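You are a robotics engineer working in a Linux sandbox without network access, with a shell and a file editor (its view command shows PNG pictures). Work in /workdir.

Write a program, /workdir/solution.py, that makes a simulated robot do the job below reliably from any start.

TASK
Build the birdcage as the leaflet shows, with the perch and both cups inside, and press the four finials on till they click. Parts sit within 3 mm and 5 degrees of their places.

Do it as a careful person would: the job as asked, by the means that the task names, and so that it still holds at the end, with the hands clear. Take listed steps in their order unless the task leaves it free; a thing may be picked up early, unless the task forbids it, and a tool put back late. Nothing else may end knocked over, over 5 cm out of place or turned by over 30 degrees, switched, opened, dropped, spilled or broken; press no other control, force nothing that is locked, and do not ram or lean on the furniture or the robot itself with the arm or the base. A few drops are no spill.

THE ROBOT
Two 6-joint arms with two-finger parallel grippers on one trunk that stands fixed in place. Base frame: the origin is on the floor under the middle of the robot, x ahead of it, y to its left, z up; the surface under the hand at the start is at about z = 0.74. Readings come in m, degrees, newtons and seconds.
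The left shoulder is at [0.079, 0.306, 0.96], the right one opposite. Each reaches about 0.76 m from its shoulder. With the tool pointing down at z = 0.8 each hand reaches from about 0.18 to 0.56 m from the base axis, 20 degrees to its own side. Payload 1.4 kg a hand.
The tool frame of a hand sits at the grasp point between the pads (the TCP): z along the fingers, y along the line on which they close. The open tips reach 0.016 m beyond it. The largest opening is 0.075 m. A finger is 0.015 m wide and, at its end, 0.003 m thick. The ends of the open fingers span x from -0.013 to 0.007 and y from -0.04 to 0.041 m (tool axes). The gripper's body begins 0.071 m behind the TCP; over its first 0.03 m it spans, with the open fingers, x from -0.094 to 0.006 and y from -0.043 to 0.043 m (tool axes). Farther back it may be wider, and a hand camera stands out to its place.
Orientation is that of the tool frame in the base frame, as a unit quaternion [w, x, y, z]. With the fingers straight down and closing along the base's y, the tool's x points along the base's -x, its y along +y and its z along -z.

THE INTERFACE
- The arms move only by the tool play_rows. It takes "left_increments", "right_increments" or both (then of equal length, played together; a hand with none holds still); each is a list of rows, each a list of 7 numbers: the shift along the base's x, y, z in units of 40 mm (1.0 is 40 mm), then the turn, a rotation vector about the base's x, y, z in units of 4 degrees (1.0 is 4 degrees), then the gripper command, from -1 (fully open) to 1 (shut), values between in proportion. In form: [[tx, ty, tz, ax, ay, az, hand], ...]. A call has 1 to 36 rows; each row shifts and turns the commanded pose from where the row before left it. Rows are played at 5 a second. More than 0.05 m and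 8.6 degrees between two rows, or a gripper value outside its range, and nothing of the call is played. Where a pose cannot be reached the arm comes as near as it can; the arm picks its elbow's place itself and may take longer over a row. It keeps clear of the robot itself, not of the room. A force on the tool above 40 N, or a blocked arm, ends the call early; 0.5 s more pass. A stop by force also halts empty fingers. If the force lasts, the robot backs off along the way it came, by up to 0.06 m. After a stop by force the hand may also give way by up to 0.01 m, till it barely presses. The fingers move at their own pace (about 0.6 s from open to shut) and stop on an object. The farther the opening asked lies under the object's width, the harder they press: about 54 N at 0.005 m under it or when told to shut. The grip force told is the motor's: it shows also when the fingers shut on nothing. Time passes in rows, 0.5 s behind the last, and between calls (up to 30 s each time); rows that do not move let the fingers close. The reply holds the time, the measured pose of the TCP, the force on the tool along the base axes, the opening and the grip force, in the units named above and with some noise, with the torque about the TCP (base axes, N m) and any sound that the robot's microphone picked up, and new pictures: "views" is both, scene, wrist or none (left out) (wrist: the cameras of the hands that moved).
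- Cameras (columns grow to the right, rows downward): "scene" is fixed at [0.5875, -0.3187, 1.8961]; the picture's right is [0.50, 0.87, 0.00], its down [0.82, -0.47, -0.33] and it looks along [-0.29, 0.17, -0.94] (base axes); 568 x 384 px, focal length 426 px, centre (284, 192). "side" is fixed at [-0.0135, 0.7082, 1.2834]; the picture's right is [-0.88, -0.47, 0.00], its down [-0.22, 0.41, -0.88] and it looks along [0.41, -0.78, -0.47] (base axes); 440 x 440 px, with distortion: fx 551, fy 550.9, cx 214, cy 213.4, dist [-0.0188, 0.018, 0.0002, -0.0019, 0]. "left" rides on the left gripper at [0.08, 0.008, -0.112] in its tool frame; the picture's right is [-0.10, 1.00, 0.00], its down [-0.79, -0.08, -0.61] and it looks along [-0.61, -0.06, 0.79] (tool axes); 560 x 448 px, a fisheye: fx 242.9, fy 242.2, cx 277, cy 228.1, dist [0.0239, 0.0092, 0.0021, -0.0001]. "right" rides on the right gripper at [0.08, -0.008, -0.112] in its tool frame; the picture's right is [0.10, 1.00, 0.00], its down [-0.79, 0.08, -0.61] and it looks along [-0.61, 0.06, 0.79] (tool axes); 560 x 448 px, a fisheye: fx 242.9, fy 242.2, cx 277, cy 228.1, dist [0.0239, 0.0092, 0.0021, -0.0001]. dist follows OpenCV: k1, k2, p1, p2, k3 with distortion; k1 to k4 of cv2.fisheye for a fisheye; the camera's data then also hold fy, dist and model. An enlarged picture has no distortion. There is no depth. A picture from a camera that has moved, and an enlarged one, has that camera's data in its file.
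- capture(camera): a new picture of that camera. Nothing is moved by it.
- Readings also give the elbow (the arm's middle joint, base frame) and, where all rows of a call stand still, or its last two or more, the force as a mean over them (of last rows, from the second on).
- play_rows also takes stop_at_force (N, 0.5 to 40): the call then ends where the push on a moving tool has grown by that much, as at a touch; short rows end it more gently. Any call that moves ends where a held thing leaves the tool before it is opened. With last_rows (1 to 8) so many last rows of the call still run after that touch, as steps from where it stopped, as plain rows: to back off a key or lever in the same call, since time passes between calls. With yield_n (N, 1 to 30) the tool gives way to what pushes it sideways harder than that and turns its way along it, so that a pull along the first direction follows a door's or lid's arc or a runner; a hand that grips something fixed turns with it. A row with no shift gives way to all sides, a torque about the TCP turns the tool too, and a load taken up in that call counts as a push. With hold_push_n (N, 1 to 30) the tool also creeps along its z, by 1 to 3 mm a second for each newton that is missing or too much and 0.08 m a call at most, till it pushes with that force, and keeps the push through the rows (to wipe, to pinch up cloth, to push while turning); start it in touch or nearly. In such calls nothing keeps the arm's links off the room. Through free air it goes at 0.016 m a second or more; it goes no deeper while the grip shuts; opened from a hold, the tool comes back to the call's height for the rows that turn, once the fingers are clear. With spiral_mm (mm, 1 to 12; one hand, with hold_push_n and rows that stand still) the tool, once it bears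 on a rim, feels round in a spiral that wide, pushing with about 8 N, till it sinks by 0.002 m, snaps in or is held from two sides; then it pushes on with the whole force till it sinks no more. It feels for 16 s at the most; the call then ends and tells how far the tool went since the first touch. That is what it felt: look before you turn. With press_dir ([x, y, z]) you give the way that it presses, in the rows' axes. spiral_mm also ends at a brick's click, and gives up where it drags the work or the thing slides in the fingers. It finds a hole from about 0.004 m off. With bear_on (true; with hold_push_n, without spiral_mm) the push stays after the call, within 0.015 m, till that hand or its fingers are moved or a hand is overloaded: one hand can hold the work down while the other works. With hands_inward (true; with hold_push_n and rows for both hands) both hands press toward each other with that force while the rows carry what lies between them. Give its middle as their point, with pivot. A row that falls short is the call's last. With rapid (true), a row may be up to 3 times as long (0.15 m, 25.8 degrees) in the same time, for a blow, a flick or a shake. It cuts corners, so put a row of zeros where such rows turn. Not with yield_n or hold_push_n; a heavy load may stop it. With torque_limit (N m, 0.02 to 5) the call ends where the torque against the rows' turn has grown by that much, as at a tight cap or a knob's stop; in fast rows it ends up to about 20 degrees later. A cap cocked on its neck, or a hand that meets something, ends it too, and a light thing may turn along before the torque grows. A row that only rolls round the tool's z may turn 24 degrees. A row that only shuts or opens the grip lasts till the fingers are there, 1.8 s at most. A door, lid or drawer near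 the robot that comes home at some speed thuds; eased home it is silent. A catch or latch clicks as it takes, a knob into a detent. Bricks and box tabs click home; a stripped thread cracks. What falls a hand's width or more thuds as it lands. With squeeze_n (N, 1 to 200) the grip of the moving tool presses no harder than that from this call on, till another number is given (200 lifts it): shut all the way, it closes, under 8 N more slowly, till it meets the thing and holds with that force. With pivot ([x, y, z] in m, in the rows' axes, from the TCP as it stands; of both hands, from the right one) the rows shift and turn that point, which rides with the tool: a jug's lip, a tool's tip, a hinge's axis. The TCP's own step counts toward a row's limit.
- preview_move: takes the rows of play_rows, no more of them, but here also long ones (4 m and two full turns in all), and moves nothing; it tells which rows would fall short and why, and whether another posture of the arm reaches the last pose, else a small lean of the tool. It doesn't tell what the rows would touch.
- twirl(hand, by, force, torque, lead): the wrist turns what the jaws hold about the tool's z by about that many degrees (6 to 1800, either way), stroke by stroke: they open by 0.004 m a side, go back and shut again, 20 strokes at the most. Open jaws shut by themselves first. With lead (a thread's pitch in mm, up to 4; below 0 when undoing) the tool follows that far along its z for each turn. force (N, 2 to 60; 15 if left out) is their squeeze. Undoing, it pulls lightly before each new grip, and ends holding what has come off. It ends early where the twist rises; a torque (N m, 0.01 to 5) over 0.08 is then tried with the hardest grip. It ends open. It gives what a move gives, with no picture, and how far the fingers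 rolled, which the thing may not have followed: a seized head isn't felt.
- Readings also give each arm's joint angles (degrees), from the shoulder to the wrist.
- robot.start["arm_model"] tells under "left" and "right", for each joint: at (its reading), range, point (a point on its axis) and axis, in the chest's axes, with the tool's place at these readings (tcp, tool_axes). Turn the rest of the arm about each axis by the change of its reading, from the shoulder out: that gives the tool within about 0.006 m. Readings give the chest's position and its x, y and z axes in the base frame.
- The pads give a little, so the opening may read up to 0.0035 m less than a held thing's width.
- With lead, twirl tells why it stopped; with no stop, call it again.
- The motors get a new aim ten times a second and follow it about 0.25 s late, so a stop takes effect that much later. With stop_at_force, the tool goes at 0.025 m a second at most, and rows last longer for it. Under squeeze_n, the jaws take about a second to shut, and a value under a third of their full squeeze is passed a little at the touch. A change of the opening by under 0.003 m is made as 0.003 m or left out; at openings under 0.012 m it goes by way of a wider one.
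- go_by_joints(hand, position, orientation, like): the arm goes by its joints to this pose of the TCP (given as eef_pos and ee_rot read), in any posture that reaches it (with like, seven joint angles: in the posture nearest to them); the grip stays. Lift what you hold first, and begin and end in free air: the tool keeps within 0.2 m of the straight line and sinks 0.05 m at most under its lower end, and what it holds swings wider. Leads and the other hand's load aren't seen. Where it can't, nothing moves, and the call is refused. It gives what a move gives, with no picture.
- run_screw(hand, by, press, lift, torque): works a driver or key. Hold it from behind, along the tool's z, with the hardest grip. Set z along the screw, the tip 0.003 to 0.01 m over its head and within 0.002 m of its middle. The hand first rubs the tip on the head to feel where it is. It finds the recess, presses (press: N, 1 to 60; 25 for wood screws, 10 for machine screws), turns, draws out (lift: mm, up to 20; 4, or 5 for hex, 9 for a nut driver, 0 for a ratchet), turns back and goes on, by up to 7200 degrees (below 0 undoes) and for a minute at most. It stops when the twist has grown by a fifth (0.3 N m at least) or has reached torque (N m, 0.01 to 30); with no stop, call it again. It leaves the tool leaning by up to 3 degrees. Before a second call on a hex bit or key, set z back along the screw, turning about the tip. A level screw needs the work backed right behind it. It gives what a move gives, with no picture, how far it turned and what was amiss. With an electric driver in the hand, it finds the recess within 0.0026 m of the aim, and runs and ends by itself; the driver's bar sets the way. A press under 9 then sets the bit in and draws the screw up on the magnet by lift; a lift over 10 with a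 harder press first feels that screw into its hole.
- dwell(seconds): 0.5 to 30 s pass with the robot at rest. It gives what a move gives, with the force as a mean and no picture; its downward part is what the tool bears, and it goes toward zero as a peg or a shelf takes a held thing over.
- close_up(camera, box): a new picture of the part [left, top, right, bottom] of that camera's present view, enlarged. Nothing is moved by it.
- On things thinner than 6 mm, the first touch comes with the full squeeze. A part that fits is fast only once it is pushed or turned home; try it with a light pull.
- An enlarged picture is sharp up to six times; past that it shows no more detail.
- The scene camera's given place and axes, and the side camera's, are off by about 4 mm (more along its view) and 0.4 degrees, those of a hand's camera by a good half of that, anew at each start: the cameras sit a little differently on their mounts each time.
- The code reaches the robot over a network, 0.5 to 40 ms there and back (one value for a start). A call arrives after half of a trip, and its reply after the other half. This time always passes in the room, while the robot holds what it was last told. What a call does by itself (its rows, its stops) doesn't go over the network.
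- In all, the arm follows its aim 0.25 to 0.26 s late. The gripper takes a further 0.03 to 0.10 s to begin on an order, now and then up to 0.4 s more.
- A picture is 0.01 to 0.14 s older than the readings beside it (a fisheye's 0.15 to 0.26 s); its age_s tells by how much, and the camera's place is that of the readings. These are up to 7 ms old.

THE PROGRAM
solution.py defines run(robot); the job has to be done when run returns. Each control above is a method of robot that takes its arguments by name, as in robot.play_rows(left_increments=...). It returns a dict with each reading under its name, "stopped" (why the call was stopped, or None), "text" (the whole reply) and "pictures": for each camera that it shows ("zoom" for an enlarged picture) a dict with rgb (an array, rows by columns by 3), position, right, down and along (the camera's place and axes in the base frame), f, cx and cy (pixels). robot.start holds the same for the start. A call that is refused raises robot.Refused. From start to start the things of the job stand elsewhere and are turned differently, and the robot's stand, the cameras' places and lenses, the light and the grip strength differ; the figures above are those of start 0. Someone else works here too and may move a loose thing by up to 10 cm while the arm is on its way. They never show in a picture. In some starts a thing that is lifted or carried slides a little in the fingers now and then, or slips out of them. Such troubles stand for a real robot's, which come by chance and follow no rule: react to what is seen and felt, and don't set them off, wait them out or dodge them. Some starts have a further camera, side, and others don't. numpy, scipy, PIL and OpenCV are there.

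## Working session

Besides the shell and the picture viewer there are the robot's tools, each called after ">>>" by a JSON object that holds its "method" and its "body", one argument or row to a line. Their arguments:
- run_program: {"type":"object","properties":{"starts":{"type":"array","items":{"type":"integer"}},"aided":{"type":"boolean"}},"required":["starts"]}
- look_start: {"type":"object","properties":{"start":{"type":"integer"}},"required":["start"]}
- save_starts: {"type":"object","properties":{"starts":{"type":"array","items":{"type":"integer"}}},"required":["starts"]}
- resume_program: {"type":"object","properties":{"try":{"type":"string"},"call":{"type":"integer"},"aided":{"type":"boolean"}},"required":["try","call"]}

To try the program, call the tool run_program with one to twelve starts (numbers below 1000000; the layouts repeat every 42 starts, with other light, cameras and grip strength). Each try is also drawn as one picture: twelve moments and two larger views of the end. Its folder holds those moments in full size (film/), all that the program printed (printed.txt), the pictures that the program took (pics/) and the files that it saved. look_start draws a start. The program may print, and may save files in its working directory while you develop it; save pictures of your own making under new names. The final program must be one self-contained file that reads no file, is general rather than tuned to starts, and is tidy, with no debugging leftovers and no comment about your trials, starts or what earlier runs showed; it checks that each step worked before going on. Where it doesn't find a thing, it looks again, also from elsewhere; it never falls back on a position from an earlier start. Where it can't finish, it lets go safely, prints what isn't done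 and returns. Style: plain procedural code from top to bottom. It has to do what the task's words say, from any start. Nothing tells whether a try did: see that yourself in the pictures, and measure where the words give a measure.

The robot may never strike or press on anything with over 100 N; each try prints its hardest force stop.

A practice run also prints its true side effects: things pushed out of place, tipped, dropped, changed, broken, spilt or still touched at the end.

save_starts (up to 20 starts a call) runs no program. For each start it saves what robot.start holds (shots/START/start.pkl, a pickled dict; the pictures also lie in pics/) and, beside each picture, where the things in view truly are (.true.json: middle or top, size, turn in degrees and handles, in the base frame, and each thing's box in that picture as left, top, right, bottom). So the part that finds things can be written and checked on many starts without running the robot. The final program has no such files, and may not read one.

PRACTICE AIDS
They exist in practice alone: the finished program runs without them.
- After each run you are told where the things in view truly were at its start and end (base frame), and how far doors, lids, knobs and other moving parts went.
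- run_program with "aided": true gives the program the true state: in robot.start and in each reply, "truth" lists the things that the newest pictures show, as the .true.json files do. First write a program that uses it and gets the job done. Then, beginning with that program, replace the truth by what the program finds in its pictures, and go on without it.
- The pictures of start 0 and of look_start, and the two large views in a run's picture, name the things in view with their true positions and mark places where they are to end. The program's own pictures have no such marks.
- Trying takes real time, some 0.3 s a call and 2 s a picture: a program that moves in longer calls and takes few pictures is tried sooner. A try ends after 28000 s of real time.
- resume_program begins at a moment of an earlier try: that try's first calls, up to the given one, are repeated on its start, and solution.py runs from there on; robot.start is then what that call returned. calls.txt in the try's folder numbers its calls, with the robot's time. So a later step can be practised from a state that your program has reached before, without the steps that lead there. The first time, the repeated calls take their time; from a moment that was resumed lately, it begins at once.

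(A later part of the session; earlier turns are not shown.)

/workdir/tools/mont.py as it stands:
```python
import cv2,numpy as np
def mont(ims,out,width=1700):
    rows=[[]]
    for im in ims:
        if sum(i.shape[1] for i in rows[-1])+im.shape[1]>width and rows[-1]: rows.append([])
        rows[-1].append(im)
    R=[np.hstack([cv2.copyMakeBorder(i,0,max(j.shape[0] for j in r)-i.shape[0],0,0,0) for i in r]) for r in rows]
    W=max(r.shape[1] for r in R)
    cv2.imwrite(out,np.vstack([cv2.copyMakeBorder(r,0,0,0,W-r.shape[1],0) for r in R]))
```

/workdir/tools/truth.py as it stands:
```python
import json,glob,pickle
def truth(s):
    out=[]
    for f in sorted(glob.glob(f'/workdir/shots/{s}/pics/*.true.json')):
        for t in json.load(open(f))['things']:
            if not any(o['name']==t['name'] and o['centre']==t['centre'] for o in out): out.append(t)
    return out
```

```bash
cd /workdir && cat src/40_vision.py src/15_colours.py
```

```text
# ---------------------------------------------------------------- pictures

def camera(picture):
    """A picture with its camera's pose as a matrix."""
    T = np.eye(4)
    u, _, v = np.linalg.svd(np.array([picture['right'], picture['down'], picture['along']]).T)
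    T[:3, :3], T[:3, 3] = u @ v, picture['position']
    return dict(picture, T=T, fy=picture.get('fy', picture['f']), model=picture.get('model'), maps={})


def bend(cam, theta):
    return theta * (1 + sum(k * theta ** (2 * i + 2) for i, k in enumerate(cam['dist'])))


def project(cam, points):
    p = (np.asarray(points) - cam['T'][:3, 3]) @ cam['T'][:3, :3]
    if cam['model'] == 'fisheye':
        r = np.hypot(p[..., 0], p[..., 1]) + 1e-12
        xy = p[..., :2] * (bend(cam, np.arctan2(r, p[..., 2])) / r)[..., None]
    else:
        xy = p[..., :2] / np.maximum(p[..., 2:], 1e-4)
    return xy * [cam['f'], cam['fy']] + [cam['cx'] - 0.5, cam['cy'] - 0.5]


def ray(cam, pixels):
    xy = (np.asarray(pixels, float) - [cam['cx'] - 0.5, cam['cy'] - 0.5]) / [cam['f'], cam['fy']]
    r = norm(xy)[..., None] + 1e-12
    theta = np.arctan(r)
    if cam['model'] == 'fisheye':
        theta = r
        for _ in range(6):
            theta = theta * r / bend(cam, theta)
    return np.concatenate([xy / r * np.sin(theta), np.cos(theta)], -1) @ cam['T'][:3, :3].T


def on_level(cam, pixels, z):
    d = ray(cam, pixels)
    return cam['T'][:3, 3] + d * (z - cam['T'][2, 3]) / np.minimum(d[..., 2:], -1e-6)


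def in_frame(cam, pixels, border=3):
    rows, columns = cam['rgb'].shape[:2]
    inside = (pixels > border).all(-1) & (pixels < [columns - 1 - border, rows - 1 - border]).all(-1)
    if cam['model'] == 'fisheye':
        inside &= norm(pixels - [cam['cx'], cam['cy']]) < 272 - border
    return inside


def colour_map(cam, colour):
    """How well each pixel fits a material's colour, from 0 to 1."""
    if colour not in cam['maps']:
        if 'hsv' not in cam['maps']:
            smooth = cv2.GaussianBlur(cam['rgb'].astype(np.float32), (0, 0), 0.8)
            cam['maps']['hsv'] = cv2.cvtColor(smooth / 255, cv2.COLOR_RGB2HSV)
        hue, saturation, value = cv2.split(cam['maps']['hsv'])
        middle, width, soft, least, most, darkest, brightest = HUES[colour]
        like = np.clip((width - np.abs(wrap(hue - middle, 360))) / soft + 1, 0, 1)
        like *= np.clip(np.minimum(saturation - least, most - saturation) / 0.1 + 1, 0, 1)
        like *= np.clip(np.minimum(value / darkest, brightest / (value + 1e-3)) * 2 - 1, 0, 1)
        cam['maps'][colour] = like.astype(np.float32)
    return cam['maps'][colour]


def toned(cam):
    """The picture on a scale that gives edges in the shade their due."""
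    if 'toned' not in cam['maps']:
        cam['maps']['toned'] = cv2.GaussianBlur(np.sqrt(cam['rgb'].astype(np.float32) + 6), (0, 0), 0.7)
    return cam['maps']['toned']


def sample(image, pixels):
    flat = pixels.reshape(len(pixels), -1, 2).astype(np.float32)
    values = cv2.remap(image, flat[..., 0], flat[..., 1], cv2.INTER_LINEAR, borderMode=cv2.BORDER_REPLICATE)
    return values.reshape(pixels.shape[:-1] + image.shape[2:])


# ---------------------------------------------------------------- fitting shapes to pictures

def hidden(eye, points, bodies, grow=-0.25 * MM):
    """Which points the bodies, as (shape, pose), hide from the eye."""
    result = np.zeros(len(points), bool)
    for part, T in bodies:
        back = inv(T)
        start = apply(back, eye)
        way = apply(back, points) - start
        length2 = (way * way).sum(1)
        for s in part['solids']:
            to = s['middle'] - start
            along = np.clip(way @ to / length2, 0, 1)
            near = np.nonzero((norm(along[:, None] * way - to) < s['radius'] + abs(grow)) & ~result)[0]
            if len(near):
                height = s['planes'][:, :3] @ start + s['planes'][:, 3] - grow - part.get('blur', 0)
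                rate = way[near] @ s['planes'][:, :3].T
                t = -height / np.where(np.abs(rate) < 1e-12, 1e-12, rate)
                first = np.where(rate < 0, t, 0).max(1)
                last = np.where(rate >= 0, t, 1).min(1)
                result[near] = (first < last) & (first < 1) & (first > 0)
    return result


def outline_points(eye, part, T):
    """Points of a body's edges that face the eye: place, tangent, way into the material, colour."""
    e = apply(inv(T), eye)
    p, tangent, n1, n2, colour = np.split(part['edges'], [3, 6, 9, 12], 1)
    view = unit(e - p)
    f1, f2 = (view * n1).sum(1), (view * n2).sum(1)
    front, back = np.where((f1 > f2)[:, None], n1, n2), np.where((f1 > f2)[:, None], n2, n1)
    inward = -unit(back - front * (back * front).sum(1, keepdims=True))
    blunt = (n1 * n2).sum(1) > 0.8      # such an edge shows only as an outline
    rows = [np.c_[p, tangent, inward, colour][np.where(blunt, f1 * f2 < 0, np.maximum(f1, f2) > 0.08)]]
    middle, axis, r, nr, nz, colour = np.split(part['turned'], [3, 6, 7, 8, 9], 1)
    height = ((e - middle) * axis).sum(1, keepdims=True)
    across = e - middle - height * axis
    cosine = (r - nz * height / np.maximum(nr, 1e-6)) / (norm(across)[:, None] + 1e-9)
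    sine = np.sqrt(np.maximum(1 - cosine ** 2, 0))
    for sign in (1, -1):
        out = unit(across) * cosine + np.cross(axis, unit(across)) * sine * sign
        p, normal = middle + r * out, nr * out + nz * axis
        rows.append(np.c_[p, unit(np.cross(normal, e - p)), -normal, colour][sine[:, 0] > 0.1])
    rows = np.vstack(rows)
    rows[:, :3] = apply(T, rows[:, :3])
    rows[:, 3:6], rows[:, 6:9] = rows[:, 3:6] @ T[:3, :3].T, rows[:, 6:9] @ T[:3, :3].T
    return rows


def expected_edges(cam, bodies, others, twists):
    """Where a picture should show the bodies' edges, and how the twists would move them."""
    eye = cam['T'][:3, 3]
    rows = np.vstack([outline_points(eye, part, T) for part, T in bodies])
    rows = rows[in_frame(cam, project(cam, rows[:, :3]))]
    rows = rows[~hidden(eye, rows[:, :3], bodies + others)]
    p = rows[:, :3]
    pixels = project(cam, p)
    slope = np.stack([project(cam, p + 1e-5 * a) - pixels for a in (X, Y, Z)], -1) / 1e-5
    along = np.einsum('nij,nj->ni', slope, rows[:, 3:6])
    across = unit(along)[:, ::-1] * [1, -1]
    across *= np.sign(np.einsum('nij,nj,ni->n', slope, rows[:, 6:9], across) + 1e-12)[:, None]
    motion = twists[None, :, :3] + np.cross(twists[None, :, 3:], p[:, None])
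    keep = norm(along) > 0.2 * np.linalg.norm(slope, axis=(1, 2))
    return {'pixels': pixels[keep], 'across': across[keep], 'colour': rows[keep, 9].astype(int),
            'moves': np.einsum('nij,nmj->nim', slope, motion)[keep]}


def edge_maps(cam, colour, level):
    """For 16 directions, how strong an edge with this colour on its inner side lies near each spot."""
    key = (colour, level)
    if key not in cam['maps']:
        if level == 0:
            gx, gy = (cv2.Sobel(toned(cam), cv2.CV_32F, *d, scale=0.125) for d in ((1, 0), (0, 1)))
            xx, xy, yy = (gx * gx).sum(-1), (gx * gy).sum(-1), (gy * gy).sum(-1)
            total, like, maps = xx + yy + 1e-9, colour_map(cam, COLOURS[colour]), []
            broad = np.sqrt(sum((cv2.GaussianBlur(g, (0, 0), 2.5) ** 2).sum(-1) for g in (gx, gy)))
            sharp = np.maximum(np.sqrt(total) - broad, 0) * 1.5
            strength = sharp ** 2 / (sharp ** 2 + FAINT ** 2)
            for c, s in zip(np.cos(np.arange(16) * np.pi / 8), np.sin(np.arange(16) * np.pi / 8)):
                share = (c * c * xx + 2 * c * s * xy + s * s * yy) / total
                inner = np.roll(like, (-round(2 * s), -round(2 * c)), (0, 1))
                outer = np.roll(like, (round(2 * s), round(2 * c)), (0, 1))
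                share *= share
                maps.append(cv2.convertScaleAbs(strength * share * share * (0.1 + inner * (0.9 - 0.3 * outer)),
                                                alpha=FULL_EDGE))
        else:
            finer = edge_maps(cam, colour, level - 1)
            maps = [cv2.dilate(m, np.ones((2, 2)), anchor=(0, 0))[::2, ::2].copy() for m in finer['sharp']]
        soft = [cv2.scaleAdd(m, 0.3, cv2.GaussianBlur(cv2.dilate(m, np.ones((3, 3))), (0, 0), 0.8)) for m in maps]
        cam['maps'][key] = {'sharp': maps, 'soft': np.array(soft)}
    return cam['maps'][key]


def match(cam, e, pick, guesses, level):
    """For each guess of the twists' amounts, how many of the picked edges then lie on the picture's."""
    score = np.zeros(len(guesses))
    for colour in np.unique(e['colour'][pick]):
        k = pick[e['colour'][pick] == colour]
        maps = edge_maps(cam, colour, level)['soft']
        bins = np.round(np.arctan2(e['across'][k, 1], e['across'][k, 0]) / (np.pi / 8)).astype(int) % 16
        u, v = (np.clip((e['pixels'][k, i] + 0.5 + guesses @ e['moves'][k, i].T) / 2 ** level,
                        0, maps.shape[2 - i] - 1).astype(int) for i in (0, 1))
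        score += maps[bins, v, u].sum(1) / FULL_EDGE
    return score


def search(views, count=600):
    """The amounts of the twists that lay the expected edges best on the pictures' edges."""
    picks = [RNG.permutation(len(e['pixels']))[:260] for _, e in views]
    moves = np.vstack([np.einsum('ni,nim->nm', e['across'][k], e['moves'][k]) for (_, e), k in zip(views, picks)])
    metric = moves.T @ moves / len(moves)
    size = len(metric)
    top = int(np.clip(np.log2(np.sqrt(np.trace(metric)) / 1.5 + 1e-9), 0, 4))
    guesses = np.vstack([np.zeros(size), RNG.normal(size=(3 * count, size)) * 1.2])
    for level in [top] + list(range(top, -1, -1)) + [0]:
        score = -0.004 * (guesses ** 2).sum(1)
        score += sum(match(cam, e, pick, guesses, level) for (cam, e), pick in zip(views, picks)) / len(moves)
        best = guesses[np.argsort(-score)[:count // 15]]
        spread = np.linalg.cholesky(inv(metric * size / (1.3 * 2 ** level) ** 2 + 3 * np.eye(size)))
        steps = RNG.normal(size=(count, size)) @ spread.T * RNG.uniform(0.3, 1.2, (count, 1))
        guesses = np.vstack([best, best[(RNG.random(count) ** 2 * len(best)).astype(int)] + steps])
    return best[0]


def measure(cam, e, span):
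    """How far across each expected edge the picture's edge lies (pixels), and how clear it is."""
    steps = np.arange(-span - 4, span + 4.1, 0.5)
    along = e['across'][:, ::-1] * [1, -1]
    spots = e['pixels'][:, None] + steps[:, None] * e['across'][:, None]
    profile = sum(sample(toned(cam), spots + k * along[:, None]) for k in (-2, -1, 0, 1, 2)) / 5
    slope = norm(profile[:, 2:] - profile[:, :-2])
    inner = np.zeros(spots.shape[:2])
    for colour in np.unique(e['colour']):
        k = e['colour'] == colour
        inner[k] = sample(colour_map(cam, COLOURS[colour]), spots[k] + 2 * e['across'][k, None])
    a, b, c = slope[:, 5:-7], slope[:, 6:-6], slope[:, 7:-5]
    sharp = np.maximum(b - np.minimum(slope[:, :-12], slope[:, 12:]), 0) * 1.2
    offset = steps[7:-7] + 0.25 * (a - c) / np.minimum(a - 2 * b + c, -1e-9)
    clear = ((b >= a) & (b > c)) * sharp ** 2 / (sharp ** 2 + FAINT ** 2) * (0.25 + 0.75 * inner[:, 7:-7])
    pick = (clear * b ** 0.3 * np.exp(-(steps[7:-7] / span) ** 2)).argmax(1)
    rows = np.arange(len(pick))
    return np.clip(offset[rows, pick], -span - 1, span + 1), clear[rows, pick]


def fit(cams, bodies, twists, others=()):
    """Move the bodies together, along the twists, onto their edges in the pictures.

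    Gives the motion, the share of the edges that were found, their number and what is still unsure."""
    amounts, size = np.zeros(len(twists)), len(twists)
    result = {'move': np.eye(4), 'share': 0.0, 'count': 0, 'unsure': twists, 'twist': np.zeros(6)}
    for span in (0, 0, 3, 2, 1.5, 1.5):        # two wide searches, then ever closer measurements
        move = twist(amounts @ twists)
        moved = [(part, move @ T) for part, T in bodies]
        views = [(cam, expected_edges(cam, moved, list(others) + cam.get('screens', []), twists)) for cam in cams]
        views = [(cam, e) for cam, e in views if len(e['pixels']) > 3]
        if sum(len(e['pixels']) for _, e in views) < 12:
            return result
        if span == 0:
            scale = 0.35 if amounts.any() else 1.0
            amounts = amounts + scale * search([(cam, dict(e, moves=e['moves'] * scale)) for cam, e in views])
            continue
        offset, clear = np.hstack([measure(cam, e, span) for cam, e in views])
        moves = np.vstack([np.einsum('ni,nim->nm', e['across'], e['moves']) for _, e in views])
        step = np.zeros(size)
        for width in (span, span / 2, span / 3, span / 3):
            weight = clear / (1 + ((offset - moves @ step) / width) ** 2) ** 2 / PIXEL_NOISE ** 2
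            information = (moves.T * weight) @ moves + np.eye(size)
            step = np.linalg.solve(information, moves.T @ (weight * offset) - amounts)
        amounts = amounts + step
    found = clear * (np.abs(offset - moves @ step) < 0.9)
    return {'move': twist(amounts @ twists), 'share': found.mean(), 'count': len(found), 'twist': amounts @ twists,
            'unsure': np.linalg.cholesky(inv(information)).T @ twists}


# ---------------------------------------------------------------- how the materials look

# Hue, its half width and soft rim (degrees); least and most saturation; least and most brightness.
HUES = {'teal': (176, 28, 14, 0.2, 1.0, 0.06, 9), 'red': (0, 12, 8, 0.5, 1.0, 0.06, 9),
        'blue': (228, 20, 12, 0.25, 1.0, 0.02, 9), 'yellow': (39, 11, 8, 0.62, 1.0, 0.1, 9),
        'wood': (27, 8, 6, 0.42, 1.0, 0.08, 9), 'cream': (45, 180, 1, 0.0, 0.42, 0.3, 9),
        'brown': (14, 14, 8, 0.3, 0.8, 0.03, 0.7), 'black': (0, 180, 1, 0.0, 1.0, 0.001, 0.22),
        'tenon': (50, 35, 25, 0.22, 1.0, 0.06, 9)}      # wood in the light that the teal floor throws back
COLOURS = list(HUES)
FAINT = 0.12         # an edge of this slope counts half
FULL_EDGE = 190      # the value of a clear edge in the 8-bit edge maps
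PIXEL_NOISE = 1.0
```

```bash
cd /workdir && python3 - <<'E'
import cv2,glob,numpy as np
ims=[]
for s in (0,12,26,7):
    f=sorted(glob.glob(f'runs/020_start{s}/drop_*.png'))[-1]
    im=cv2.imread(f); print(im.shape); ims.append(cv2.resize(im,None,fx=1.3,fy=1.3,interpolation=cv2.INTER_CUBIC))
cv2.imwrite('my/t.png',np.vstack([np.hstack(ims[:2]),np.hstack(ims[2:])]))
E
cat src/20_shapes.py; ls runs/020_start0/film | head -20
```

```text
(384, 568, 3)
(384, 568, 3)
(384, 568, 3)
(384, 568, 3)
# ---------------------------------------------------------------- shapes (in mm)

def shape():
    """Solids hide things, blocks are kept clear of; edges and turned outlines show in pictures."""
    return {'solids': [], 'blocks': [], 'edges': [], 'turned': []}


def solid(part, corners):
    corners = np.array(corners, float) * MM
    planes = np.unique(ConvexHull(corners).equations.round(6), axis=0)
    middle = (corners.min(0) + corners.max(0)) / 2
    part['solids'].append({'planes': planes, 'corners': corners, 'middle': middle,
                           'radius': norm(corners - middle).max()})


def edge(part, a, b, face1, face2, colour, step=3.0):
    """A straight outer edge between two faces, given by their normals."""
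    a, b = np.array(a, float), np.array(b, float)
    count = max(3, int(norm(b - a) / step))
    for s in (np.arange(count) + 1) / (count + 1):
        part['edges'].append(np.r_[(a + s * (b - a)) * MM, unit(b - a), face1, face2, COLOURS.index(colour)])


def box(part, low, high, colour=None, step=3.0, skip=()):
    """A box; with a colour it has edges too, except round the faces in skip (as '-z')."""
    solid(part, list(itertools.product(*zip(low, high))))
    for k in range(3 if colour else 0):
        i, j = (k + 1) % 3, (k + 2) % 3
        for si, sj in itertools.product((0, 1), repeat=2):
            if '-+'[si] + 'xyz'[i] in skip or '-+'[sj] + 'xyz'[j] in skip:
                continue
            a, b = np.array(low, float), np.array(high, float)
            a[i] = b[i] = (low, high)[si][i]
            a[j] = b[j] = (low, high)[sj][j]
            edge(part, a, b, np.eye(3)[i] * (2 * si - 1), np.eye(3)[j] * (2 * sj - 1), colour, step)


def outline(part, corners, z, face, colour, step=3.0):
    """The rim of a level face: its corners go round with the material on their left."""
    for a, b in zip(corners, corners[1:] + corners[:1]):
        edge(part, (*a, z), (*b, z), face, unit(np.array([b[1] - a[1], a[0] - b[0], 0.0])), colour, step)


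def square_hole(part, x, y, z, width, colour):
    h = width / 2
    outline(part, [(x - h, y - h), (x - h, y + h), (x + h, y + h), (x + h, y - h)], z, Z, colour, 2.0)


def circle(part, middle, radius, face, wall, colour, count=24, axis=Z):
    """A round edge; face and wall are normals as (outward, along the axis)."""
    u = np.roll(axis, 1)
    for a in np.arange(count) * 2 * np.pi / count:
        out = u * np.cos(a) + np.cross(axis, u) * np.sin(a)
        part['edges'].append(np.r_[(np.array(middle) + radius * out) * MM, np.cross(axis, out),
                                   face[0] * out + face[1] * axis, wall[0] * out + wall[1] * axis,
                                   COLOURS.index(colour)])


def turned(part, middle, profile, colour, axis=Z, step=1.5):
    """A convex body of revolution; profile lists (radius, height) from its foot up."""
    u, profile = np.roll(axis, 1), np.array(profile, float)
    ring = [u * np.cos(a) + np.cross(axis, u) * np.sin(a) for a in np.arange(12) * np.pi / 6]
    solid(part, [np.array(middle) + r * out + h * axis for r, h in profile for out in ring])
    for a, b in zip(profile, profile[1:]):
        count = max(1, int(norm(b - a) / step))
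        normal = unit(np.array([b[1] - a[1], a[0] - b[0]]))
        for s in (np.arange(count) + 0.5) / count:
            r, h = a + s * (b - a)
            part['turned'].append(np.r_[(np.array(middle) + h * axis) * MM, axis, r * MM, normal,
                                        COLOURS.index(colour)])


def finish(part, *blocks):
    part['blocks'] = np.array(blocks, float).reshape(-1, 2, 3) * MM
    part['edges'] = np.array(part['edges']).reshape(-1, 13)
    part['turned'] = np.array(part['turned']).reshape(-1, 10)
    return part


00_0s.png
01_14s.png
02_30s.png
03_50s.png
04_92s.png
05_107s.png
06_121s.png
07_140s.png
08_163s.png
09_181s.png
10_196s.png
11_207s.png
```

View /workdir/my/t.png

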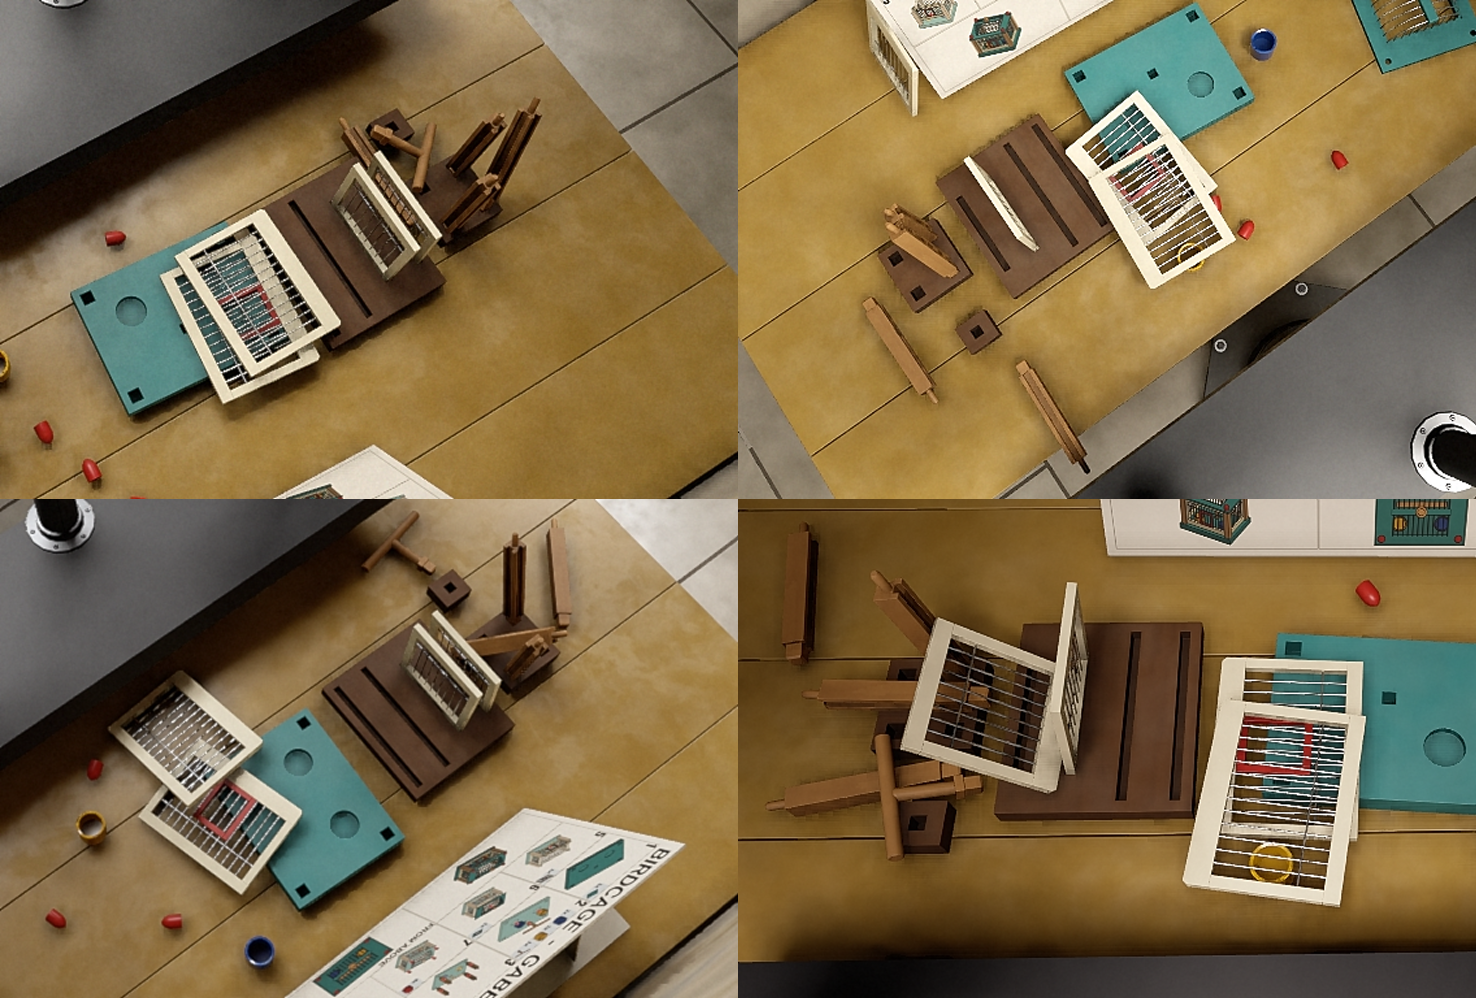

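```bash
cd /workdir && grep -n "door panel" runs/030_start133/dev.txt | grep "TAKE\|LETGO\|fit .*seen" | head -8 | cut -c1-150; ls my | head -80; cat tools/dev.py | head -60; cat tools/fm.py
```

```text
547: 875.6 #662 TAKE door panel right 3.55 [ 56.  50.  65.  41. -29.  50.]>[ 49.   6. 128.  19. -27.  44.] to [320. -67. 764.]/-1
555: 906.1 #679   fit 378 seen<see_load ['door panel'] x2 share 0.63 n 332 [-1.2  0.7  3.3] [ 0.7  0.1 -0.3]
556: 906.1 #679   fit 379 seen<<genexpr> ['door panel'] x2 share 0.66 n 331 [-1.4  1.6  5.6] [0.4 0.3 0.5]
557: 906.1 #679   fit 380 seen<<genexpr> ['door panel'] x2 share 0.66 n 331 [-1.4  1.6 13.6] [0.4 0.3 0.5]
558: 906.1 #679   fit 381 seen<<genexpr> ['door panel'] x2 share 0.65 n 331 [-1.5  1.5 23.4] [0.4 0.4 0.5]
562: 908.7 #684   fit 384 seen<see_load ['door panel'] x4 share 0.73 n 476 [ 1.5 -0.1  0. ] [-0.4 -0.2 -0. ]
567: 920.0 #697   fit 388 seen<see_load ['door panel'] x4 share 0.65 n 547 [-1.  -0.1 -0.6] [-0.   0.4 -0. ]
568: 920.0 #697   fit 389 seen<<genexpr> ['door panel'] x4 share 0.65 n 547 [-1.  -0.1  1.4] [-0.   0.4 -0. ]
a.png
b.png
cal.pkl
l.png
m.png
m14.txt
m2.png
m7.txt
mv.py
p131.py
p140.py
spots.pkl
t.png
import glob,sys,pickle,time,json,os
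sys.path.insert(0,'/workdir/tools')
for f in sorted(glob.glob('/workdir/src/*.py')): exec(compile(open(f).read(),f,'exec'))
from mont import mont
from truth import truth
np.set_printoptions(precision=4,suppress=True,linewidth=200)
def draw(cam,bodies,others=(),scale=1,im=None,col=(255,0,255),meas=False):
    if im is None: im=cv2.resize(cam['rgb'][...,::-1].copy(),None,fx=scale,fy=scale,interpolation=cv2.INTER_CUBIC)
    e=expected_edges(cam,list(bodies),list(others)+cam.get('screens',[]),np.eye(6))
    if not len(e['pixels']): return im
    o,c=measure(cam,e,2)
    for p,oo,cc in zip(e['pixels'],o,c):
        k=col if not meas else ((0,255,0) if abs(oo)<.9 and cc>.4 else (0,0,255))
        x,y=((p+.5)*scale-.5).round().astype(int); im[max(y,0):y+1+(scale>1),max(x,0):x+1+(scale>1)]=k
    return im
_IDX={}
def refit(run,n):
    """inputs of fit number n of a run: cams,bodies,twists,others,wide,result"""
    run='/workdir/runs/'+run
    if run not in _IDX:
        _IDX[run]=(pickle.load(open(run+'/fits.pkl','rb')),{int(cv2.imread(f)[::4,::4].sum()):f for f in glob.glob(run+'/pics/*.png')})
    F,I=_IDX[run]; c,*rest=F[n]
    return ([dict(x,rgb=cv2.imread(I[x['sum']])[...,::-1].copy(),maps={}) for x in c],*rest)
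"""mont.py RUN out.png scale n1 n2 ... : montage of fit pictures (n or n:x0,y0,x1,y1)"""
import sys,cv2,numpy as np
run,out,sc=sys.argv[1],sys.argv[2],float(sys.argv[3]); ims=[]
for a in sys.argv[4:]:
    n,_,box=a.partition(':')
    im=cv2.imread('/workdir/runs/%s/f%04d.jpg'%(run,int(n)))
    if box: x0,y0,x1,y1=map(int,box.split(',')); im=im[y0:y1,x0:x1]
    im=cv2.resize(im,None,fx=sc,fy=sc,interpolation=cv2.INTER_CUBIC if sc>1 else cv2.INTER_AREA)
    im=(255*(im/255.)**.75).astype(np.uint8)
    cv2.putText(im,n,(4,16),0,.55,(255,255,0),2); ims.append(im)
rows=[[]]
for im in ims:
    if sum(i.shape[1] for i in rows[-1])+im.shape[1]>1700 and rows[-1]: rows.append([])
    rows[-1].append(im)
R=[np.hstack([cv2.copyMakeBorder(i,0,max(j.shape[0] for j in r)-i.shape[0],0,0,0) for i in r]) for r in rows]
W=max(r.shape[1] for r in R)
cv2.imwrite(out,np.vstack([cv2.copyMakeBorder(r,0,0,0,W-r.shape[1],0) for r in R]))
```

```bash
cd /workdir; wc -l src/*; cat tools/build.sh
```

```text
    84 src/10_geometry.py
    14 src/15_colours.py
    79 src/20_shapes.py
   192 src/25_parts.py
   128 src/30_arms.py
   250 src/40_vision.py
   203 src/50_motion.py
   116 src/55_looking.py
   216 src/60_survey.py
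   273 src/70_planning.py
   211 src/75_handling.py
   239 src/80_fitting.py
   120 src/90_job.py
  2125 total
#!/bin/bash
# build.sh -> final solution.py ; build.sh dev [exp.py [RUN CALL]] -> with recorder (experiment's run, checkpoint embedded)
cd /workdir
if [ "$1" = dev ]; then cat src/*.py $2 tools/devtail.py > solution.py
  if [ -n "$3" ]; then echo "SAVED_AT = $4; SAVED = '$(base64 -w0 runs/$3/ck$4.pkl)'" >> solution.py; fi
else cat src/*.py | python3 -c "import sys;print(sys.stdin.read().rstrip())" > solution.py; fi
python3 -c "import ast;ast.parse(open('/workdir/solution.py').read())"; wc -l solution.py
```

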